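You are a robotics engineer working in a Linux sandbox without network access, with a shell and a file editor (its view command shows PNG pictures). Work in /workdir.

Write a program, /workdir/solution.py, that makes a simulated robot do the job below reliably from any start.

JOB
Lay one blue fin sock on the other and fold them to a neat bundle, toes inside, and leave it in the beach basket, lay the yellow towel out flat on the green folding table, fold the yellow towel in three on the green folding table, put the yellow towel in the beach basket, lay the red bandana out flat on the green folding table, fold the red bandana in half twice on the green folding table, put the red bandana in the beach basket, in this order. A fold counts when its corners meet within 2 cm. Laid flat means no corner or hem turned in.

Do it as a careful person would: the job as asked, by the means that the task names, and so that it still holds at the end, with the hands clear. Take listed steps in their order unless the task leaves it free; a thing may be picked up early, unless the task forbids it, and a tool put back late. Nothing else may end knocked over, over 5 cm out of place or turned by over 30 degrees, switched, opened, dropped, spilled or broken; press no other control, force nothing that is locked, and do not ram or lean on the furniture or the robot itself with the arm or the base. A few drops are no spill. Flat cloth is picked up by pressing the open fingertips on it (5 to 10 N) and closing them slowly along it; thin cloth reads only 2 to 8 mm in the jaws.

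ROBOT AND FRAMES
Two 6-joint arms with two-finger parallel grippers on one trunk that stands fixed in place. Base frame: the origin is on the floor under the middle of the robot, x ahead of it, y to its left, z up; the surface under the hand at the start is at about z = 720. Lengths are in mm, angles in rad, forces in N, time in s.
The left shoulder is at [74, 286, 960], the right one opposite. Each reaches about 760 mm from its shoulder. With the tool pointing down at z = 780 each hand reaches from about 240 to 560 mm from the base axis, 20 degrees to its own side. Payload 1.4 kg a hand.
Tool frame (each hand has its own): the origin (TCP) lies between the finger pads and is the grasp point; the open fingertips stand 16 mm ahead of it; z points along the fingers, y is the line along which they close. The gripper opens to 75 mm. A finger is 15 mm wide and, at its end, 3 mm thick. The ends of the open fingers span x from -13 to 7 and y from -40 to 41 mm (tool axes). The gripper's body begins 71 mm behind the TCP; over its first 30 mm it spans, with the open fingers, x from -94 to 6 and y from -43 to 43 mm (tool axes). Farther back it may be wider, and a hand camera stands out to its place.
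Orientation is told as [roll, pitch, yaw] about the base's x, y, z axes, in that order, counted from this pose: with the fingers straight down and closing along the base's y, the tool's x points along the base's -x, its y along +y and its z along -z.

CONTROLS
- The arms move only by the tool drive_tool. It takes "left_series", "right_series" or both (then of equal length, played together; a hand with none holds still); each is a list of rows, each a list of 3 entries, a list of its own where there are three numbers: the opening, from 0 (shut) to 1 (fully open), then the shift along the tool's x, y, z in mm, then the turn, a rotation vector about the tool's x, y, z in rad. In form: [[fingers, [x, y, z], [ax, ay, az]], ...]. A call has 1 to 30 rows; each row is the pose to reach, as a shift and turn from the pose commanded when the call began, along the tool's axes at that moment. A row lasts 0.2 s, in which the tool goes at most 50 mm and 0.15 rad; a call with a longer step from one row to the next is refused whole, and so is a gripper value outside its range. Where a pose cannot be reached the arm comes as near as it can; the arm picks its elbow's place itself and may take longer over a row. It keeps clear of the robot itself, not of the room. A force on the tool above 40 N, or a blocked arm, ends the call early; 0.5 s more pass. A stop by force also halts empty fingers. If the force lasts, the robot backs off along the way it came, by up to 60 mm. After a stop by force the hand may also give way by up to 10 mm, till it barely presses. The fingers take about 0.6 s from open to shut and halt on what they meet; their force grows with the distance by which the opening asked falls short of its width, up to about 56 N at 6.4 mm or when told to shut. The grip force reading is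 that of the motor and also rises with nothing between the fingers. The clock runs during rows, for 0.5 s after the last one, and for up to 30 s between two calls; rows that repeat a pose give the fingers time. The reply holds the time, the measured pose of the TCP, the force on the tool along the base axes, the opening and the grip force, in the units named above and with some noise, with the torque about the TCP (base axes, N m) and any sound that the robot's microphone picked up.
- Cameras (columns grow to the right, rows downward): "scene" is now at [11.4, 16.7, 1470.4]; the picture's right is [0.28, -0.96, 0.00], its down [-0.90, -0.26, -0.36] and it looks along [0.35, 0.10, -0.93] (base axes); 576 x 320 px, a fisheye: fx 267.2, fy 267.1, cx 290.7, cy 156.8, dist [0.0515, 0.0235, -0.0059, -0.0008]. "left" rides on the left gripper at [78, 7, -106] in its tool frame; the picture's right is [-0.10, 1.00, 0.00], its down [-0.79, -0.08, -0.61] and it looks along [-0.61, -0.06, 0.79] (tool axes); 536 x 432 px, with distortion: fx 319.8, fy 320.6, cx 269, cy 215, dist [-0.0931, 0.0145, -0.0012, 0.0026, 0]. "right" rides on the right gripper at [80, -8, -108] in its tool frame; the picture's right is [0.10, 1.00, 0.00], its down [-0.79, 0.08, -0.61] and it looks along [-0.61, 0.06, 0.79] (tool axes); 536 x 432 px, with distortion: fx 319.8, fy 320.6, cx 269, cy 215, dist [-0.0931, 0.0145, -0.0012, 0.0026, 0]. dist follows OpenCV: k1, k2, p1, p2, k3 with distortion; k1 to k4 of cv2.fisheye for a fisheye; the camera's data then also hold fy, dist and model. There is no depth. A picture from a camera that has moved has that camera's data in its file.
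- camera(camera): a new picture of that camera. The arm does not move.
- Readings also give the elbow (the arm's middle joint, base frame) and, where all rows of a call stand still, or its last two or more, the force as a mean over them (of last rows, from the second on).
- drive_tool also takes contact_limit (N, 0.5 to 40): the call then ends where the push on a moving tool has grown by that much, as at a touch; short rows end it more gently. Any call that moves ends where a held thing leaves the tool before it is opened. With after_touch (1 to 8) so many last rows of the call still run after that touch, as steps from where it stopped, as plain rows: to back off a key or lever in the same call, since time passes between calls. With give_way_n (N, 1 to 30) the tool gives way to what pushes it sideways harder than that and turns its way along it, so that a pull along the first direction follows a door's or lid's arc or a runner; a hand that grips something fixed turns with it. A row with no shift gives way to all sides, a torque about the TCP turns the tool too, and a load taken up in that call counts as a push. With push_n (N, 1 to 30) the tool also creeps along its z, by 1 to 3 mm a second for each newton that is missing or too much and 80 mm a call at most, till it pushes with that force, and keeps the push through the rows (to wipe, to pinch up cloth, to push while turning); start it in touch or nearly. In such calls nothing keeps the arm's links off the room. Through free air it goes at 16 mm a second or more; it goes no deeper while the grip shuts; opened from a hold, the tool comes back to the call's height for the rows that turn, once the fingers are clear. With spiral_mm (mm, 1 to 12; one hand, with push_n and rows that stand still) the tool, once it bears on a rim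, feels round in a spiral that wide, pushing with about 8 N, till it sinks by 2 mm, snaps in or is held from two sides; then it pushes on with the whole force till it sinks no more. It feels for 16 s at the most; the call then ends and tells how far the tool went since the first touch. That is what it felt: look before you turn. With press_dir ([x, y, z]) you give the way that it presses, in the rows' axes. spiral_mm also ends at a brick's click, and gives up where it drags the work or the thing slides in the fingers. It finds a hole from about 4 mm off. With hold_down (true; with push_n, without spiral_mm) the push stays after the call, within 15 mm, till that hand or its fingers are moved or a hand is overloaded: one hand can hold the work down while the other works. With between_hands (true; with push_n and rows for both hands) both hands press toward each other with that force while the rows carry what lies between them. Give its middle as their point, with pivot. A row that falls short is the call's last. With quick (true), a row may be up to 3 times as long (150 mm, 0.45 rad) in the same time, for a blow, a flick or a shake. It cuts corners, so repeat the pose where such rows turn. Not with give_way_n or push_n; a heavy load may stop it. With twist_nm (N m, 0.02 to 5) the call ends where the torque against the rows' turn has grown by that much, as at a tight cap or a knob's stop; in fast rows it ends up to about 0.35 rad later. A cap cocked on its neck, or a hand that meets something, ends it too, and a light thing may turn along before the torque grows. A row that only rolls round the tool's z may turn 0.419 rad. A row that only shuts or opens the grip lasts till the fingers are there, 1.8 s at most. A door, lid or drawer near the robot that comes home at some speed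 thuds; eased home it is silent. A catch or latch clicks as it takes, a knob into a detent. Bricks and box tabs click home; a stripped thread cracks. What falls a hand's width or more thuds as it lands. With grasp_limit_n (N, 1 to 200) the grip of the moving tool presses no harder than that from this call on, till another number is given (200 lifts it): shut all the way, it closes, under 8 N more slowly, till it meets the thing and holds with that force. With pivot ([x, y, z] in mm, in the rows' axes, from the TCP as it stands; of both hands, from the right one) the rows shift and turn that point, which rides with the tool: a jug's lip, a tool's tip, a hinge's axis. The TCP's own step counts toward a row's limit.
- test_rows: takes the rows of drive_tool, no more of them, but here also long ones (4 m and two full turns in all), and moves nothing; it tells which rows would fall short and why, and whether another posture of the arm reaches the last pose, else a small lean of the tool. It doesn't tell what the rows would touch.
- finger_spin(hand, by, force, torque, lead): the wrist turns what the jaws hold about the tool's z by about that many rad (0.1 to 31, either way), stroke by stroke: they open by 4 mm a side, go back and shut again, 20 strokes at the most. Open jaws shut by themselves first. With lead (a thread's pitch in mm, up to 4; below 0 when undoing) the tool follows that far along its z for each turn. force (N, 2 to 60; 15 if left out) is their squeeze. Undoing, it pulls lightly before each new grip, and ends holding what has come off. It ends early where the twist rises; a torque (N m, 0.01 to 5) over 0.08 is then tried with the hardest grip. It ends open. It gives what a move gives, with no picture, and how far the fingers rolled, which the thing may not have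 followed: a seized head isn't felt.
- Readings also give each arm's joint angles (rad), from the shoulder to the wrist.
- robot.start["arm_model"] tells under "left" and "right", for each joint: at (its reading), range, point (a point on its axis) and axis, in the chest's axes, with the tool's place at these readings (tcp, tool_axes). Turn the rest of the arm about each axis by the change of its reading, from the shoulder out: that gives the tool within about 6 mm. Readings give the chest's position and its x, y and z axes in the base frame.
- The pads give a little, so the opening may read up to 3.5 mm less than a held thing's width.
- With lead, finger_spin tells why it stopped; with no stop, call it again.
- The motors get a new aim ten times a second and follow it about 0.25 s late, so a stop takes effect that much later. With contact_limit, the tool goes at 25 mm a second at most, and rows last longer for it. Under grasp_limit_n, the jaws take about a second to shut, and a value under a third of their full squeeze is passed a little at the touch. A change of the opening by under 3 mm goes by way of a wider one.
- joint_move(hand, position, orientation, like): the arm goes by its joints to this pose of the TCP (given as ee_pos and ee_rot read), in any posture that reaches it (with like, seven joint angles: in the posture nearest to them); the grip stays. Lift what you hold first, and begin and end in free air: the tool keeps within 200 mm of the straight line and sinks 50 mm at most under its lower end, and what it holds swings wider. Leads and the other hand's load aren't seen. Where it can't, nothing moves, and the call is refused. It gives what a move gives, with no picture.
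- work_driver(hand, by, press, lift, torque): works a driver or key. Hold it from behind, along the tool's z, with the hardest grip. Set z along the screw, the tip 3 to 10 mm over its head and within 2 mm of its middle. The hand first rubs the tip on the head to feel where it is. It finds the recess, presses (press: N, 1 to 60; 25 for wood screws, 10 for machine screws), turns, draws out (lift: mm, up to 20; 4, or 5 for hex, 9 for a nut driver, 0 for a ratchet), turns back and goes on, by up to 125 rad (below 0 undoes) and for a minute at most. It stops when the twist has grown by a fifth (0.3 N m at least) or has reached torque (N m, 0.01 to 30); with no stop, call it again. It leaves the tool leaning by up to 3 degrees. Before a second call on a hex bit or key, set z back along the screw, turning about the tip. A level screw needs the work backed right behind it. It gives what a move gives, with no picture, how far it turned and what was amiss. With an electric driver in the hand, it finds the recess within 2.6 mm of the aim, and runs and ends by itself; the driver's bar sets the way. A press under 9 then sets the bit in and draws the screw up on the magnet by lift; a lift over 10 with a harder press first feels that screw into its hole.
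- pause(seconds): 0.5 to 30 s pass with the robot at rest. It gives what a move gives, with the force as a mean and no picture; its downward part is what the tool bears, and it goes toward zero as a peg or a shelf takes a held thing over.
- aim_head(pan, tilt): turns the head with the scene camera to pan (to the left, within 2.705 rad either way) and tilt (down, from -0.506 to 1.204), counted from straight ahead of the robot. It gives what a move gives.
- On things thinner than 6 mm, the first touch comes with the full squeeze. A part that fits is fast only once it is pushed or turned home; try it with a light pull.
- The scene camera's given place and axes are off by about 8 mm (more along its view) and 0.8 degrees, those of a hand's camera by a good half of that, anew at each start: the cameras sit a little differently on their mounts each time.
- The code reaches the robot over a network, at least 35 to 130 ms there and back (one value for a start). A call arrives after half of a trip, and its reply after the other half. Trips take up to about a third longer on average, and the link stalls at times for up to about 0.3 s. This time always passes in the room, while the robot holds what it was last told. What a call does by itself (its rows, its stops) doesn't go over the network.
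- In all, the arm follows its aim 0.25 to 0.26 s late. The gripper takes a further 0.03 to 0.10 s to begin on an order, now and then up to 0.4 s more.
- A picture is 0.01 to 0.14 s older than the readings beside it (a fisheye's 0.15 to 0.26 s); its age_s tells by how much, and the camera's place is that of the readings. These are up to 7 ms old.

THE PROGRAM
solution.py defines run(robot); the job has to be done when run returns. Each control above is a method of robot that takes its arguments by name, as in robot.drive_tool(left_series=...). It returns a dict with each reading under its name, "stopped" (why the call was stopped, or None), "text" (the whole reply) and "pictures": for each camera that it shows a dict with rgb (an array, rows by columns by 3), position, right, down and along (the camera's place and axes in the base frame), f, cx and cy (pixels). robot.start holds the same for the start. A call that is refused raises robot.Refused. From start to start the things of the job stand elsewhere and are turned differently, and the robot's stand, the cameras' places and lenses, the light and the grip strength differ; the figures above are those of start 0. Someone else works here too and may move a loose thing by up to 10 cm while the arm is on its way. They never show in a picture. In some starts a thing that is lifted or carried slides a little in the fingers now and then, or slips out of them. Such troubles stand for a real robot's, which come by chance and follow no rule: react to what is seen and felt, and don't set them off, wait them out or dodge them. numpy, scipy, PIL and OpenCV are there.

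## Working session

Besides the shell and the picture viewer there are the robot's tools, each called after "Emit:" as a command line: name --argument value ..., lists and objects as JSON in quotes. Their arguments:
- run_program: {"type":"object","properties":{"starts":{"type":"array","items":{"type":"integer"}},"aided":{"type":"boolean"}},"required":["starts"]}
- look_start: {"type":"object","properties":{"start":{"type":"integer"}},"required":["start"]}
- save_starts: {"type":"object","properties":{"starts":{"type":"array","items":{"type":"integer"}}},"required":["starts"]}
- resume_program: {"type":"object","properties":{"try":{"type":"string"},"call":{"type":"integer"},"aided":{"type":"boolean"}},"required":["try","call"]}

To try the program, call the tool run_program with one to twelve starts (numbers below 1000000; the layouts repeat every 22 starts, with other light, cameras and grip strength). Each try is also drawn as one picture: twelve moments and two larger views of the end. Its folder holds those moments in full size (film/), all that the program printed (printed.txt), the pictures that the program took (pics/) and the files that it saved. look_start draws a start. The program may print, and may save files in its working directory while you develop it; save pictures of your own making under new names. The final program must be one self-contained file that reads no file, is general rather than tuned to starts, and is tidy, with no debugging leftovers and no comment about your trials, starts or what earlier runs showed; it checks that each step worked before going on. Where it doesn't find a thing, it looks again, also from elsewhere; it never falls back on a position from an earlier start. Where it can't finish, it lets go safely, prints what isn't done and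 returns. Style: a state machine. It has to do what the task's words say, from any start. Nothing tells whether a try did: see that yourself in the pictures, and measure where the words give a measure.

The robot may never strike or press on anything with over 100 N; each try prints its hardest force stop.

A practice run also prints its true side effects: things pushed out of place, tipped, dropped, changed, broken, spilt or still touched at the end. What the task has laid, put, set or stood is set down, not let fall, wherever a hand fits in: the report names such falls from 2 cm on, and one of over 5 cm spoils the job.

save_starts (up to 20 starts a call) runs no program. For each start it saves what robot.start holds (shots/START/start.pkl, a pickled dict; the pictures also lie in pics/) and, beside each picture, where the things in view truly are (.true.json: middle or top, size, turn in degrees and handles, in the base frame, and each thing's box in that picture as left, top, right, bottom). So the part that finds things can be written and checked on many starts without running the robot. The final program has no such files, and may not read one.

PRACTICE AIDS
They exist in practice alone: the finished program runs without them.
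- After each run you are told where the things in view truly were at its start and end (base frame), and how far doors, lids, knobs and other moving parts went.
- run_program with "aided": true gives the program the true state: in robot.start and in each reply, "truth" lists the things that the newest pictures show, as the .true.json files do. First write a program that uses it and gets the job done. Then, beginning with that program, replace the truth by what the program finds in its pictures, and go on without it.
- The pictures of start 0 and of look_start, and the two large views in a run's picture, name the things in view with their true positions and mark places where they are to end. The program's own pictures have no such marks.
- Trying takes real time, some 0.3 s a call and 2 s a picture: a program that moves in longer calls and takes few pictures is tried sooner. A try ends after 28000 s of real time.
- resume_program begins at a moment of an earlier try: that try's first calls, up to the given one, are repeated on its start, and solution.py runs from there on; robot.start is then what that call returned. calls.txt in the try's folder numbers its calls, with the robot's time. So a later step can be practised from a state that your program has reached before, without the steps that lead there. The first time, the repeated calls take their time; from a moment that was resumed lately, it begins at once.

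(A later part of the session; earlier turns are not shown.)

```bash
cd /workdir && wc -l src/*.py dev/*.py && cat src/a_geometry.py src/b_vision.py
```

```text
   210 src/a_geometry.py
   246 src/b_vision.py
   220 src/c_rig.py
    98 src/d_calib.py
    97 src/e_plan.py
   252 src/f_bench.py
    99 src/g_cloth.py
    23 src/h_socks.py
   212 src/i_spread.py
    10 dev/build.py
    46 dev/cam.py
    24 dev/common.py
    72 dev/core.py
    68 dev/debug.py
     5 dev/ed.py
    65 dev/exp1.py
    49 dev/exp2.py
    35 dev/exp3.py
    34 dev/exp4.py
    22 dev/exp5.py
    36 dev/off.py
    34 dev/probe1.py
    47 dev/probe2.py
  1473 dev/prog.py
    13 dev/sheet.py
  3490 total
import copy
import itertools
import math

import cv2
import numpy as np
from scipy import ndimage, optimize
from scipy.spatial import cKDTree
from scipy.spatial.transform import Rotation
from debug import note, show, nearest, lowest  # dbg

TABLE_Z = 720.0
SHOULDER_Z = 960.0
JAW = 75.0
HANDS = ("left", "right")
SIDE = {"left": 1.0, "right": -1.0}
OTHER = {"left": "right", "right": "left"}
ARM_BASE = {hand: np.array([60.0, 300.0 * SIDE[hand]]) for hand in HANDS}
UPPER_ARM, FOREARM, WRIST_LINK, ELBOW_CRANK = 264.0, 252.3, 74.0, 0.2403
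WRIST_TO_TCP = np.array([44.1, 0.0, 166.4])
TCP_TO_TIP = np.array([4.0, 0.0, 16.0])
FINGERS_DOWN = np.diag([-1.0, 1.0, -1.0])
UP = np.array([0.0, 0.0, 1.0])
PLATE_FRONT = 152.0
MAX_TWIST = 1.85

# A pose is an array: the fingertips' place, the tool's yaw, tilt and roll, and the jaws' gap.
X, Y, Z, YAW, TILT, ROLL, GAP = range(7)


class Setback(Exception):
    """A step did not work out; the state machine looks again and carries on from what it sees."""


# ---------------------------------------------------------------- geometry

def unit(v):
    v = np.asarray(v, float)
    return v / np.maximum(np.linalg.norm(v, axis=-1, keepdims=True), 1e-9)


def dist(a, b):
    return np.linalg.norm(np.asarray(a, float) - np.asarray(b, float), axis=-1)


def heading(v):
    return math.atan2(v[1], v[0])


def direction(angle):
    return np.array([math.cos(angle), math.sin(angle)])


def perp(v):
    v = np.asarray(v, float)
    return np.stack([-v[..., 1], v[..., 0]], -1)


def turned(v, angle):
    return np.asarray(v, float) * math.cos(angle) + perp(v) * math.sin(angle)


def wrap(angle, period=2 * math.pi):
    return (angle + period / 2) % period - period / 2


def spin(rotvec):
    return cv2.Rodrigues(np.asarray(rotvec, float))[0]


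# ---------------------------------------------------------------- arm model

def tool_axes(pose):
    """Axes of a tool whose fingers lean by the pose's tilt toward its yaw, and by its roll to the left of that."""
    return spin(pose[YAW] * UP) @ spin([pose[ROLL], -pose[TILT], 0.0]) @ FINGERS_DOWN


def tool_angles(axes):
    """The yaw, tilt and roll that give these axes."""
    lean = unit(axes[:2, 2]) * math.acos(np.clip(-axes[2, 2], -1, 1))
    yaw = heading((spin([*perp(lean), 0.0]) @ axes @ FINGERS_DOWN)[:, 0])
    return (yaw, *turned(lean, -yaw))


def solve_arm(hand, pose):
    """Joint angles (signed as on the right arm) for a pose, and the reach to spare in mm."""
    axes = tool_axes(pose)
    x, y, z = axes.T
    wrist = pose[:3] - axes @ (WRIST_TO_TCP + TCP_TO_TIP)
    q1 = heading(wrist[:2] - ARM_BASE[hand])
    out = np.array([math.cos(q1), math.sin(q1), 0.0])
    pitch = math.atan2(z @ out, z[2]) % (2 * math.pi)
    q5 = math.asin(max(-1.0, min(1.0, z[1] * out[0] - z[0] * out[1])))
    hinge = out * math.cos(pitch) - UP * math.sin(pitch)
    q6 = math.atan2(-(hinge @ y), hinge @ x)
    r = math.hypot(*(wrist[:2] - ARM_BASE[hand])) - 20.0 - WRIST_LINK * math.sin(pitch)
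    h = wrist[2] - SHOULDER_Z - WRIST_LINK * math.cos(pitch)
    span = math.hypot(r, h)
    cosine = (span**2 - UPPER_ARM**2 - FOREARM**2) / (2 * UPPER_ARM * FOREARM)
    bend = math.acos(max(-1.0, min(1.0, cosine)))
    q2 = math.atan2(r, h) - math.atan2(FOREARM * math.sin(bend), UPPER_ARM + FOREARM * math.cos(bend))
    q3 = bend + ELBOW_CRANK
    return np.array([q1, q2, q3, pitch - q2 - q3, q5, q6]), UPPER_ARM + FOREARM - span


def arm_frames(hand, q):
    """The chain shoulder, elbow, wrist pitch joint, wrist, TCP, and the tool's axes."""
    out = np.array([math.cos(q[0]), math.sin(q[0]), 0.0])
    across = np.array([-out[1], out[0], 0.0])

    def link(angle):
        return out * math.sin(angle) + UP * math.cos(angle)

    pitch = q[1] + q[2] + q[3]
    shoulder = np.array([*ARM_BASE[hand], SHOULDER_Z]) + 20.0 * out
    elbow = shoulder + UPPER_ARM * link(q[1])
    knuckle = elbow + FOREARM * link(q[1] + q[2] - ELBOW_CRANK)
    wrist = knuckle + WRIST_LINK * link(pitch)
    hinge = link(pitch + math.pi / 2)
    z = link(pitch) * math.cos(q[4]) + across * math.sin(q[4])
    side = across * math.cos(q[4]) - link(pitch) * math.sin(q[4])
    x = hinge * math.cos(q[5]) + side * math.sin(q[5])
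    y = side * math.cos(q[5]) - hinge * math.sin(q[5])
    axes = np.array([x, y, z]).T
    return np.array([shoulder, elbow, knuckle, wrist, wrist + axes @ WRIST_TO_TCP]), axes


# Balls (x, y, z, radius) in the tool frame that cover the fingers, the gripper and its camera.
TOOL_BALLS = np.array([[-8, 0, -20, 14], [-25, 0, -50, 28], [-82, 36, -88, 32], [-82, -36, -88, 32], [-20, 38, -80, 29],
                       [-20, -38, -80, 29], [-44, 0, -130, 34], [25, 0, -115, 14], [85, 0, -112, 26]], float)


def arm_balls(hand, q):
    """Balls (x, y, z, radius) that cover the arm; those of the tool come first."""
    chain, axes = arm_frames(hand, q)
    tool = np.column_stack([chain[4] + TOOL_BALLS[:, :3] @ axes.T, TOOL_BALLS[:, 3]])
    links = np.vstack([chain[3], np.linspace(chain[2], chain[1], 7), np.linspace(chain[1], chain[0], 7)[1:]])
    return np.vstack([tool, np.column_stack([links, np.full(len(links), 46.0)])])


def within_reach(hand, pose, spare=12.0):
    """Whether the arm takes this pose clear of its joint stops, its own plate and the table."""
    q, left_over = solve_arm(hand, pose)
    if left_over < spare or not (abs(q[0]) < 2.3 and -1.2 < q[1] < 1.95 and q[2] < 2.92
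                                 and abs(q[3]) < 1.42 and abs(q[4]) < 1.3 and abs(q[5]) < 1.95):
        return False
    balls = arm_balls(hand, q)[1:len(TOOL_BALLS) + 2]
    plate = np.clip(balls[:, :3], [-100, -410, 0], [PLATE_FRONT, 410, 895])
    return bool((dist(balls[:, :3], plate) > balls[:, 3] + 13).all()
                and (balls[1:, 2] - balls[1:, 3] > TABLE_Z + 8).all())


def balls_gap(a, b):
    return float((dist(a[:, None, :3], b[None, :, :3]) - a[:, None, 3] - b[None, :, 3]).min())


def arms_gap(poses):
    """The distance between the two arms at these poses."""
    return balls_gap(*(arm_balls(hand, solve_arm(hand, poses[hand])[0]) for hand in HANDS))


def outward(hand, xy):
    """The heading from the arm's base to a point."""
    return heading(np.asarray(xy[:2], float) - ARM_BASE[hand])


def stance(hand, xy, height, yaw=None, tilt=0.0, gap=0.0, max_tilt=2.1, min_tilt=-0.4, spare=16.0):
    """The pose at this height over the table that leans most nearly by tilt; None if there is none."""
    yaw = outward(hand, xy) if yaw is None else yaw
    leans = tilt + 0.1 * np.array(sorted(range(-12, 22), key=abs))
    for lean in leans[(leans <= max(max_tilt, tilt)) & (leans >= min(min_tilt, tilt))]:
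        pose = np.array([xy[0], xy[1], TABLE_Z + height, yaw, lean, 0.0, gap])
        if within_reach(hand, pose, spare):
            return pose
    return None


def leaned(hand, pose, lean):
    """The pose with the fingers leaning further away from the arm's base."""
    pose = np.array(pose, float)
    pose[TILT:GAP] += lean * direction(outward(hand, pose) - pose[YAW])
    return pose


LEANS = 0.08 * np.array(sorted(range(-6, 28), key=abs))


def poise(hand, xy, height, yaw=None, lean=(0.0, 0.0), spare=16.0):
    """A pose for carrying, as near to this yaw and lean (base axes) as the arm allows; None if there is none."""
    bearing = outward(hand, xy)
    yaw = bearing if yaw is None else np.clip(yaw, bearing - MAX_TWIST, bearing + MAX_TWIST)
    pose = np.array([xy[0], xy[1], TABLE_Z + height, yaw, *turned(lean, -yaw), 0.0])
    return next((trial for trial in (leaned(hand, pose, more) for more in LEANS)
                 if within_reach(hand, trial, spare)), None)


def lean_of(pose):
    return turned(pose[TILT:GAP], pose[YAW])


def altered(pose, xy=None, height=None, gap=None, rise=0.0):
    pose = np.array(pose, float)
    if xy is not None:
        pose[:2] = xy
    if height is not None:
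        pose[Z] = TABLE_Z + height
    if gap is not None:
        pose[GAP] = gap
    pose[Z] += rise
    return pose
# ---------------------------------------------------------------- pictures

TABLE_COLOUR = np.array([0.68, 1.0, 0.85], np.float32)


def disc(radius):
    size = 2 * max(1, int(round(radius))) + 1
    return cv2.getStructuringElement(cv2.MORPH_ELLIPSE, (size, size))


def grown(mask, radius):
    return cv2.dilate(mask.astype(np.uint8), disc(radius)) > 0


def shrunk(mask, radius):
    return cv2.erode(mask.astype(np.uint8), disc(radius)) > 0


def pieces(mask, least):
    """The connected parts of a mask with at least so many pixels, largest first."""
    count, labels, stats, _ = cv2.connectedComponentsWithStats(mask.astype(np.uint8))
    order = sorted(range(1, count), key=lambda i: -stats[i, cv2.CC_STAT_AREA])
    return [labels == i for i in order if stats[i, cv2.CC_STAT_AREA] >= least]


def coloured(image, name):
    """Which pixels have this colour, in an image scaled so that the table shows as TABLE_COLOUR."""
    r, g, b = image[..., 0], image[..., 1], image[..., 2]
    if name == "green":
        return (g > 1.14 * r) & (g < 2.3 * r + 0.05) & (b < 1.03 * g) & (b > 0.62 * g) & (g > 0.22)
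    if name == "blue":
        return (b > 1.3 * g + 0.03) & (b > 1.8 * r + 0.05)
    if name == "yellow":
        return (r > 0.92 * g) & (r < 1.55 * g) & (b < 0.66 * g - 0.03) & (g > 0.25)
    if name == "red":
        return (r > 1.55 * g + 0.04) & (r > 1.6 * b + 0.04) & (b > 0.62 * g - 0.04)
    if name == "white":
        return (r > 0.9 * g) & (r > 0.9 * b) & (r > 0.85)
    if name == "tan":
        return (r > 1.0 * g) & (r < 1.8 * g) & (b < 0.75 * g) & (g > 0.1)
    return (image.max(-1) < 0.55) & (image.max(-1) - image.min(-1) < 0.09)


class View:
    """One picture with the model of the camera that took it."""

    def __init__(self, picture):
        self.rgb = np.ascontiguousarray(picture["rgb"], dtype=np.uint8)
        self.origin = np.array(picture["position"], float)
        self.axes = np.array([picture[k] for k in ("right", "down", "along")], float).T
        self.focal = np.array([picture["f"], picture.get("fy", picture["f"])], float)
        self.centre = np.array([picture["cx"], picture["cy"]], float)
        self.fisheye = picture.get("model") == "fisheye"
        self.lens = np.array(picture.get("dist", np.zeros(5)), float)
        self.image = None
        self.hidden = np.zeros(self.rgb.shape[:2], bool)

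    def balance(self, fallback):
        """Scales the colours by those of the table, and returns the table's colour."""
        rows, cols = np.mgrid[2:self.rgb.shape[0]:6, 2:self.rgb.shape[1]:6].reshape(2, -1)
        x, y = self.on_plane(np.column_stack([cols, rows]), TABLE_Z).T
        samples = self.rgb[rows, cols].astype(np.float32)
        r, g, b = samples.T
        table = ((g > 1.17 * r) & (g < 2.1 * r) & (b < 1.12 * g) & (b > 0.65 * g) & (g > 40)
                 & (x > 150) & (x < 850) & (abs(y) < 700))
        colour = np.median(samples[table], axis=0) if table.sum() > 120 else fallback
        self.image = self.rgb.astype(np.float32) * (TABLE_COLOUR / colour).astype(np.float32)
        return colour

    def remounted(self, mount):
        """This view with the camera shifted (mm) and turned (mrad) along its own axes."""
        view = copy.copy(self)
        view.origin = self.origin + self.axes @ mount[:3]
        view.axes = self.axes @ spin(mount[3:] / 1000)
        return view

    def pixels(self, points):
        """Where points of the base frame show; far outside the picture if they do not."""
        local = (np.asarray(points, float) - self.origin) @ self.axes
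        x, y, z = local[..., 0], local[..., 1], local[..., 2]
        k = self.lens
        if self.fisheye:
            r = np.maximum(np.hypot(x, y), 1e-9)
            t = np.arctan2(r, z)
            t2 = t * t
            scale = t * (1 + t2 * (k[0] + t2 * (k[1] + t2 * (k[2] + t2 * k[3])))) / r
            u, v, seen = x * scale, y * scale, t < 1.45
        else:
            depth = np.maximum(z, 1e-3)
            x, y = x / depth, y / depth
            r2 = np.minimum(x * x + y * y, 4.0)
            scale = 1 + r2 * (k[0] + r2 * (k[1] + r2 * k[4]))
            u = x * scale + 2 * k[2] * x * y + k[3] * (r2 + 2 * x * x)
            v = y * scale + k[2] * (r2 + 2 * y * y) + 2 * k[3] * x * y
            seen = r2 < 2.2
        return np.where(seen[..., None], np.stack([u, v], -1) * self.focal + self.centre, -1e4)

    def rays(self, pixels):
        pixels = np.asarray(pixels, float).reshape(-1, 1, 2)
        matrix = np.array([[self.focal[0], 0, self.centre[0]], [0, self.focal[1], self.centre[1]], [0, 0, 1]])
        undistort = cv2.fisheye.undistortPoints if self.fisheye else cv2.undistortPoints
        flat = undistort(pixels, matrix, self.lens).reshape(-1, 2)
        return np.column_stack([flat, np.ones(len(flat))]) @ self.axes.T

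    def on_plane(self, pixels, z):
        rays = self.rays(pixels)
        return self.origin[:2] + rays[:, :2] * ((z - self.origin[2]) / np.minimum(rays[:, 2:], -1e-3))


class Chart:
    """A view redrawn as seen from straight above: columns run along x, rows along y."""

    def __init__(self, view, low, high, step, height=3.0):
        self.low, self.step = np.array(low, float), step
        xs, ys = (np.arange(low[i], high[i], step) for i in range(2))
        self.grid = np.stack(np.meshgrid(xs, ys), -1)
        level = np.full(self.grid.shape[:2] + (1,), TABLE_Z + height)
        where = view.pixels(np.concatenate([self.grid, level], -1)).astype(np.float32)
        self.image = cv2.remap(view.image, where, None, cv2.INTER_LINEAR)
        self.seen = cv2.remap((~view.hidden).astype(np.float32), where, None, cv2.INTER_LINEAR) > 0.99

    def complete_with(self, other):
        fresh = other.seen & ~self.seen
        self.image[fresh] = other.image[fresh]
        self.seen |= fresh

    def mask(self, colour):
        return coloured(self.image, colour) & self.seen

    def cells(self, xy):
        return (np.asarray(xy, float) - self.low) / self.step

    def at(self, layer, xy):
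        """The values of a layer of this chart at points of the table."""
        cells = np.round(self.cells(xy)).astype(int)
        return layer[np.clip(cells[..., 1], 0, layer.shape[0] - 1), np.clip(cells[..., 0], 0, layer.shape[1] - 1)]

    def polygon(self, corners):
        layer = np.zeros(self.seen.shape, np.uint8)
        cv2.fillPoly(layer, [np.round(self.cells(corners)).astype(np.int32)], 1)
        return layer > 0

    def depth(self, mask):
        """How many mm each cell lies inside the mask."""
        return cv2.distanceTransform(mask.astype(np.uint8), cv2.DIST_L2, 5) * self.step

    def patches(self, colour, least, within=None):
        """The pieces of cloth of this colour, with their white pattern, from an area of least mm2 on."""
        allowed = self.seen if within is None else within
        mask = self.mask(colour) & allowed
        if colour != "blue":
            core = grown(shrunk(mask, 2 / self.step), 2 / self.step)
            mask = core | (self.mask("white") & allowed & grown(core, 26 / self.step))
            bridged = shrunk(grown(mask, 9 / self.step), 9 / self.step)
            mask |= bridged & ~self.mask("green") & self.seen
        mask = grown(shrunk(mask, 2 / self.step), 2 / self.step)
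        found = [ndimage.binary_fill_holes(part) for part in pieces(mask, least / self.step**2)]
        return [Patch(self, part) for part in found if (part & self.mask(colour)).sum() > 0.3 * part.sum()]


class Patch:
    """The outline of a thing on a chart: points counter-clockwise, 2 mm apart."""

    SPACING = 2.0

    def __init__(self, chart, mask):
        self.chart, self.mask = chart, mask
        self.area = mask.sum() * chart.step**2
        self.centre = chart.grid[mask].mean(0)
        contour = max(cv2.findContours(mask.astype(np.uint8), cv2.RETR_EXTERNAL, cv2.CHAIN_APPROX_NONE)[0], key=len)
        ring = contour[:, 0].astype(float)[::1 if cv2.contourArea(contour, True) > 0 else -1]
        ring = ndimage.gaussian_filter1d(chart.low + chart.step * ring, 1.0, axis=0, mode="wrap")
        ring = np.vstack([ring, ring[:1]])
        run = np.r_[0, np.cumsum(dist(ring[1:], ring[:-1]))]
        marks = np.linspace(0, run[-1], max(8, int(run[-1] / self.SPACING)), endpoint=False)
        ring = np.column_stack([np.interp(marks, run, ring[:, i]) for i in range(2)])
        self.normals = -perp(unit(np.roll(ring, -2, 0) - np.roll(ring, 2, 0)))
        self.outline = ring + 0.5 * chart.step * self.normals
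        self.real = chart.at(shrunk(chart.seen, 3 / chart.step + 1), self.outline)
        inner = (self.outline > chart.low + 4) & (self.outline < chart.grid[-1, -1] - 4)
        self.real &= inner.all(1)

    def farthest(self, way):
        return self.outline[np.argmax(self.outline @ way)]

    def corners(self, leg=34.0, widest=2.3):
        """The places where the outline comes to a point."""
        ring, count = self.outline, len(self.outline)
        k = int(leg / self.SPACING)
        before, after = unit(ring - np.roll(ring, k, 0)), unit(np.roll(ring, -k, 0) - ring)
        turn = np.arctan2((perp(before) * after).sum(1), (before * after).sum(1))
        peaks = (turn == ndimage.maximum_filter1d(turn, k, mode="wrap")) & (turn > math.pi - widest)
        peaks &= ndimage.minimum_filter1d(self.real, k, mode="wrap")
        return [Corner(*(ring[(i + way * np.arange(count // 2)) % count] for way in (1, -1)), k)
                for i in np.nonzero(peaks)[0] if count > 4 * k]


class Corner:
    """A point of an outline, with the two straight edges that leave it."""

    def __init__(self, onward, backward, k):
        self.edges, self.lengths, anchors, self.crook = [], [], [], 0.0
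        for side in (onward, backward):
            leg = side[3:k + 1]
            way = np.linalg.eigh(np.cov(leg.T))[1][:, 1]
            way = way * np.sign(way @ (leg[-1] - leg[0]))
            off = abs((side - leg.mean(0)) @ perp(way))
            strays = np.nonzero(off[k:] > 3 + 0.16 * np.arange(len(off) - k))[0]
            self.edges.append(way)
            self.lengths.append(Patch.SPACING * (k + strays[0] if len(strays) else len(side)))
            self.crook = max(self.crook, off[3:k + 1].max())
            anchors.append(leg.mean(0))
        self.angle = math.acos(np.clip(self.edges[0] @ self.edges[1], -1, 1))
        self.inward = unit(self.edges[0] + self.edges[1])
        normals = perp(self.edges)
        meet = np.linalg.lstsq(normals, (normals * anchors).sum(1), rcond=None)[0]
        self.blunt = float(dist(meet, onward[0]))
        self.point = meet if self.blunt < 7 else onward[0]

    def squareness(self):
        """How much this looks like one of the cloth's own corners lying free, from 0 to 1."""
        flaws = (self.angle - math.pi / 2) / 0.3, self.crook / 2.5, self.blunt / 9
        return math.exp(-0.5 * sum(flaw**2 for flaw in flaws))


class Rect:
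    """A rectangle on the table: its middle, the heading of its first side, and its two sizes."""

    def __init__(self, centre, angle, size):
        self.centre, self.angle, self.size = np.array(centre, float), angle, np.array(size, float)
        self.axes = np.array([direction(angle), perp(direction(angle))])

    @classmethod
    def around(cls, points):
        """The smallest rectangle round the points, its first side the one nearer to the x axis."""
        centre, size, degrees = cv2.minAreaRect(np.asarray(points, np.float32))
        quarter = round(degrees / 90)
        return cls(centre, math.radians(degrees - 90 * quarter), size[::-1] if quarter % 2 else size)

    def corners(self, margin=0.0):
        signs = np.array([[-1, -1], [1, -1], [1, 1], [-1, 1]])
        return self.centre + (signs * (self.size / 2 + margin)) @ self.axes

    def inside(self, xy):
        """How far points lie inside; negative outside."""
        return (self.size / 2 - abs((np.asarray(xy, float) - self.centre) @ self.axes.T)).min(-1)
```

```bash
cd /workdir && cat src/c_rig.py src/e_plan.py
```

```text
# ---------------------------------------------------------------- the robot

ROW_TIME = 0.2
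HEAD_TILT = 1.1
EMPTY = 0.35


class Slid(Setback):
    """A move was stopped because some cloth left the fingers, though they still hold some."""


def true_frame(hand, joints, errors):
    """The TCP and tool axes of an arm with these errors: six joint offsets (mrad), a base shift (mm)."""
    chain, axes = arm_frames(hand, joints + errors[:6] / 1000)
    return chain[4] + errors[6:], axes


class Arm:
    """What is known of one arm: its command, its readings and its calibration."""

    def __init__(self, hand, reply):
        self.hand = hand
        self.errors = np.zeros(9)
        self.anchored = False
        self.read(reply)
        self.resync()

    def read(self, reply):
        q = np.array(reply[self.hand + "_joint angles"], float)[[0, 1, 3, 4, 5, 6]]
        q[4] = math.pi / 2 - q[4]
        self.joints = q * np.where([1, 0, 0, 0, 1, 1], -SIDE[self.hand], 1.0)
        self.width = float(reply[self.hand + "_width"])
        self.force = np.array(reply[self.hand + "_force"], float)

    def frame(self):
        """The true TCP and tool axes, as far as they are known."""
        return true_frame(self.hand, self.joints, self.errors)

    def tip(self):
        tcp, axes = self.frame()
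        return tcp + axes @ TCP_TO_TIP

    def resync(self, gap=None):
        """Takes the measured pose for the commanded one."""
        chain, axes = arm_frames(self.hand, self.joints)
        self.sent = chain[4], axes
        self.pose = np.array([*self.tip(), *tool_angles(self.frame()[1]), self.width if gap is None else gap])
        self.pose[YAW] = self.joints[0] + wrap(self.pose[YAW] - self.joints[0])

    def joints_for(self, pose):
        return solve_arm(self.hand, pose - np.r_[self.errors[6:], np.zeros(4)])[0] - self.errors[:6] / 1000

    def command_for(self, pose):
        """The TCP and tool axes to command so that the hand truly takes this pose."""
        chain, axes = arm_frames(self.hand, self.joints_for(pose))
        return chain[4], axes

    def leaned_into_reach(self, pose):
        """The pose, tilted as little as is needed to keep the arm off its limits."""
        for change in sorted(np.arange(-0.4, 1.2, 0.02), key=abs):
            trial = leaned(self.hand, pose, change)
            q = self.joints_for(trial)
            if q[2] > ELBOW_CRANK + 0.3 and abs(q[3]) < 1.5:
                return trial
        raise Setback(f"the {self.hand} arm cannot reach {np.round(pose[:3])}")

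    def row_for(self, pose):
        (origin, start), (tcp, axes) = self.sent, self.command_for(pose)
        return [float(np.clip(pose[GAP] / JAW, 0, 1)), (start.T @ (tcp - origin)).tolist(),
                Rotation.from_matrix(start.T @ axes).as_rotvec().tolist()]


def hand_view(view, hand, joints, errors, mount):
    """A hand camera's view, put where an arm with these errors really holds it."""
    (read, read_axes), (true, true_axes) = arm_frames(hand, joints), true_frame(hand, joints, errors)
    view = view.remounted(mount)
    turn = true_axes @ read_axes.T
    view.origin, view.axes = true + turn @ (view.origin - read[4]), turn @ view.axes
    return view


class Rig:
    """Moves the arms by poses of the base frame and takes calibrated pictures."""

    def __init__(self, robot):
        self.robot = robot
        self.arms = {hand: Arm(hand, robot.start) for hand in HANDS}
        self.mounts = {name: np.zeros(6) for name in ("scene",) + HANDS}
        self.table_colours = {name: np.array([90.0, 132.0, 112.0]) for name in self.mounts}
        self.pan = None

    def pose(self, hand):
        return self.arms[hand].pose.copy()

    def read(self, reply):
        for arm in self.arms.values():
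            arm.read(reply)
        return reply

    def wait(self, seconds):
        self.read(self.robot.pause(seconds=seconds))

    def move(self, paths, speed=210.0, turn_rate=0.6, quick=False):
        """Takes the hands through their lists of poses together, starting and stopping gently."""
        if any(path is None or any(pose is None for pose in path) for path in paths.values()):
            raise Setback("a part of the way is out of reach")
        paths = {hand: np.atleast_2d(np.array(path, float)) for hand, path in paths.items()}
        legs = max(len(path) for path in paths.values())
        paths = {hand: np.vstack([self.pose(hand), path] + [path[-1]] * (legs - len(path)))
                 for hand, path in paths.items()}
        steps = np.array([np.diff(path, axis=0) for path in paths.values()])
        spans = np.maximum.reduce([np.linalg.norm(steps[..., :3], axis=-1) / speed,
                                   np.linalg.norm(steps[..., YAW:GAP], axis=-1) / turn_rate,
                                   abs(steps[..., GAP]) / min(speed, 110.0)]).max(0)
        clock = np.r_[0, np.cumsum(np.maximum(spans, 1e-3))]
        count = math.ceil(clock[-1] / ROW_TIME)
        limit = 3.0 if quick else 1.0
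        while True:
            pace = np.r_[0.5, np.ones(count - 1), 0.5] if count > 1 else np.ones(1)
            times = clock[-1] * np.cumsum(pace) / pace.sum()
            poses = {hand: [self.arms[hand].leaned_into_reach(np.array([np.interp(t, clock, c) for c in path.T]))
                            for t in times] for hand, path in paths.items()}
            excess = max(self.longest_step(hand, poses[hand]) for hand in poses) / limit
            if excess < 1:
                break
            if count > 150:
                raise Setback("the way is not smooth enough to follow")
            count = math.ceil(count * min(excess, 1.5))
        for part in np.array_split(np.arange(len(times)), math.ceil(len(times) / 30)):
            try:
                self.play({hand: [poses[hand][i] for i in part] for hand in poses}, quick)
            except Slid:
                lags = sum(dist(np.array(poses[hand])[part, :3], self.pose(hand)[:3]) for hand in poses)
                rest = {hand: poses[hand][part[lags.argmin()]:] for hand in poses}
                return self.move(rest, speed, turn_rate, quick)

    def longest_step(self, hand, poses):
        """The longest step between these poses, as a share of what one row may take."""
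        arm = self.arms[hand]
        frames = [arm.sent] + [arm.command_for(pose) for pose in poses]
        return max(max(dist(a[0], b[0]) / 49.0, np.linalg.norm(cv2.Rodrigues(a[1].T @ b[1])[0]) / 0.14)
                   for a, b in zip(frames, frames[1:]))

    def play(self, poses, quick=False):
        rows = {hand + "_series": [self.arms[hand].row_for(pose) for pose in poses[hand]] for hand in poses}
        try:
            reply = self.read(self.robot.drive_tool(**rows, **({"quick": True} if quick else {})))
        except self.robot.Refused as refusal:
            raise Setback(f"a move was refused: {refusal}") from None
        trouble = reply["stopped"] or ("out of reach" if "out of reach" in reply["text"] else None)
        for hand, path in poses.items():
            arm = self.arms[hand]
            arm.pose, arm.sent = path[-1], arm.command_for(path[-1])
            if trouble:
                arm.resync(path[-1][GAP])
                arm.anchored = False
            note("   ", hand[0], np.round(path[-1], 2), "off", np.round(arm.tip() - path[-1][:3]), "F", arm.force, "w", arm.width, level=2)  # dbg
        if trouble and "left the tool" in trouble and all(self.arms[hand].width > EMPTY for hand in poses):
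            raise Slid("the cloth slid in the fingers")
        if trouble:
            raise Setback(f"a move fell short: {trouble}")

    def anchor(self, hand):
        """Commands the present pose outright, since rows only ever count from the last command."""
        arm = self.arms[hand]
        if not arm.anchored:
            tcp, axes = arm.sent
            angles = Rotation.from_matrix(axes @ FINGERS_DOWN).as_euler("xyz")
            try:
                self.read(self.robot.joint_move(hand=hand, position=tcp.tolist(), orientation=angles.tolist()))
                arm.anchored = True
            except self.robot.Refused:
                arm.resync(arm.pose[GAP])
            note("anchor", hand, arm.anchored, arm.tip() - arm.pose[:3])  # dbg

    def snapshot(self, camera):
        """A picture with the camera's place as the robot tells it."""
        view = View(self.robot.camera(camera=camera)["pictures"][camera])
        self.table_colours[camera] = view.balance(self.table_colours[camera])
        return view

    def look_from_head(self, pan=0.0):
        if pan != self.pan:
            self.read(self.robot.aim_head(pan=pan, tilt=HEAD_TILT))
            self.pan = pan
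        self.wait(0.5)
        view = self.snapshot("scene").remounted(self.mounts["scene"])
        layer = np.zeros(view.hidden.shape, np.uint8)
        for hand, arm in self.arms.items():
            balls = arm_balls(hand, arm.joints + arm.errors[:6] / 1000) + np.r_[arm.errors[6:], 0]
            balls[:2, 3] += arm.width / 2
            for ball, (u, v) in zip(balls, view.pixels(balls[:, :3])):
                radius = 1.15 * view.focal[0] * ball[3] / dist(ball[:3], view.origin)
                cv2.circle(layer, (int(u), int(v)), int(radius), 1, -1)
        front = np.linspace([PLATE_FRONT + 4, -412, 895], [PLATE_FRONT + 4, 412, 895], 12)
        plate = view.pixels(np.vstack([front, front[::-1] - [200, 0, 0]]))
        cv2.fillPoly(layer, [plate[plate[:, 0] > -1e3].astype(np.int32)], 1)
        view.hidden = layer > 0
        return view

    def look_from_hand(self, hand):
        arm = self.arms[hand]
        view = hand_view(self.snapshot(hand), hand, arm.joints, arm.errors, self.mounts[hand])
        view.hidden = gripper_mask(view, *arm.frame(), arm.width)
        return view


def gripper_mask(view, tcp, axes, width):
    """The pixels of a hand camera's picture that show its own gripper."""
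    layer = np.zeros(view.hidden.shape, np.uint8)
    finger = np.array([[9, -2, 18], [9, 6, 18], [-14, -2, 16], [-14, 12, 8], [-75, -2, -70],
                       [-75, 42, -70], [-12, 42, -70], [-12, -2, -70]], float)
    solids = [(finger + [0, width / 2, 0]) * [1, side, 1] for side in (-1, 1)]
    solids.append(np.array(list(itertools.product((-96, 6), (-56, 56), (-62, -75))), float))
    for solid in solids:
        corners = view.pixels(tcp + solid @ axes.T)
        cv2.fillConvexPoly(layer, cv2.convexHull(corners[corners[:, 0] > -1e3].astype(np.int32)), 1)
    plain = np.any([coloured(view.image, name) for name in ("green", "blue", "yellow", "red")], axis=0)
    plain = grown(shrunk(plain | (view.image.min(-1) > 0.95), 2), 2)
    return grown((grown(layer, 14) & ~plain) | shrunk(layer, 35), 2)
# ---------------------------------------------------------------- planning grips

PINCH_TILT = 0.62
ARMS_APART = 12.0


class Spot:
    """A place to pinch: a point of the cloth's outline, the way into the cloth, and how deep the pinch goes."""

    def __init__(self, point, inward, depth, gap, slack=0.3, pointed=False):
        self.point, self.inward, self.depth = np.array(point, float), unit(inward), depth
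        self.gap, self.slack, self.pointed = gap, slack, pointed

    def centre(self):
        return self.point + self.depth * self.inward

    def options(self, hand, tilts=(0.0,)):
        """The poses with which this hand can pinch here, each with its awkwardness, handiest first."""
        if dist(self.point, ARM_BASE[hand]) > 670:
            return []
        bearing, found = outward(hand, self.point), []
        for step in range(24):
            off = abs(wrap(step * math.pi / 12, math.pi))
            twist = wrap(heading(perp(self.inward)) + step * math.pi / 12 - bearing)
            if off > self.slack or abs(twist) > MAX_TWIST:
                continue
            for tilt in tilts:
                pose = stance(hand, self.centre(), 0, bearing + twist, tilt, self.gap, PINCH_TILT)
                if pose is not None and within_reach(hand, altered(pose, height=70), 6.0):
                    found.append((2.0 * off**2 + 0.1 * abs(twist) + 0.5 * abs(pose[TILT]), pose))
        return sorted(found, key=lambda option: option[0])


class Grip:
    """How a hand is to pinch a spot, and by how much it is to turn before it lets go again."""

    def __init__(self, hand, spot, pose, cost, turn=0.0):
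        self.hand, self.spot, self.pose, self.cost, self.turn = hand, spot, pose, cost, turn
        self.balls = arm_balls(hand, solve_arm(hand, pose)[0])


def one_hand_grip(spot, hands=HANDS):
    """The handiest way to pinch a spot; None if it is out of reach."""
    grips = [Grip(hand, spot, pose, cost + dist(pose[:2], ARM_BASE[hand]) / 1000)
             for hand in hands for cost, pose in spot.options(hand)]
    return min(grips, key=lambda grip: grip.cost, default=None)


def two_hand_grips(first, second, finish):
    """The ways to pinch two spots at once, handiest first, each as {hand: Grip}.

    finish(left spot, right spot) tells where each hand is to let go and by how much it turns till then.
    """
    ranked = []
    for spots in ((first, second), (second, first)):
        sides = []
        for hand, spot, (end, turn) in zip(HANDS, spots, finish(*spots)):
            sides.append([Grip(hand, spot, pose, cost + 0.1 * abs(turn) + max(0.0, dist(end, ARM_BASE[hand]) - 520) / 200
                               + max(0.0, abs(pose[YAW] + turn - outward(hand, end)) - MAX_TWIST), turn)
                          for cost, pose in spot.options(hand, (0.0, 0.4, -0.3))])
        if sides:
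            ranked += itertools.product(*sides)
    for left, right in sorted(ranked, key=lambda pair: pair[0].cost + pair[1].cost):
        if balls_gap(left.balls, right.balls) > ARMS_APART:
            yield {"left": left, "right": right}


def clear_pair(wishes, before):
    """Poses as near to the wishes {hand: (xy, height, yaw, lean)} as the two arms allow, coming from before."""
    poses = {hand: poise(hand, *wishes[hand]) for hand in HANDS}
    if all(pose is not None for pose in poses.values()) and passable(before, poses):
        return poses
    sides = []
    for hand in HANDS:
        xy, height, yaw, lean = wishes[hand]
        inward = unit(wishes[OTHER[hand]][0] - xy)
        trials = [poise(hand, xy, height, yaw + twist, lean + more * inward)
                  for twist in np.arange(-1.2, 1.3, 0.3) for more in (0.0, 0.25, 0.5)]
        sides.append([((pose[YAW] - yaw)**2 + dist(lean_of(pose), lean)**2
                       + dist(pose[YAW:GAP], before[hand][YAW:GAP])**2, pose) for pose in trials if pose is not None])
    for left, right in sorted(itertools.product(*sides), key=lambda pair: pair[0][0] + pair[1][0]):
        poses = {"left": left[1], "right": right[1]}
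        if passable(before, poses):
            return poses
    raise Setback("the two hands cannot go this way together")


def passable(before, after):
    """Whether the arms keep clear of each other from one pair of poses to the next."""
    return (arms_gap(after) > ARMS_APART
            and arms_gap({hand: (before[hand] + after[hand]) / 2 for hand in HANDS}) > ARMS_APART - 6)


def clear_path(steps, start):
    """The paths {hand: poses} on which both hands follow a list of wishes."""
    pairs = list(itertools.accumulate(steps, lambda before, wishes: clear_pair(wishes, before), initial=start))[1:]
    return {hand: [pair[hand] for pair in pairs] for hand in HANDS}
```

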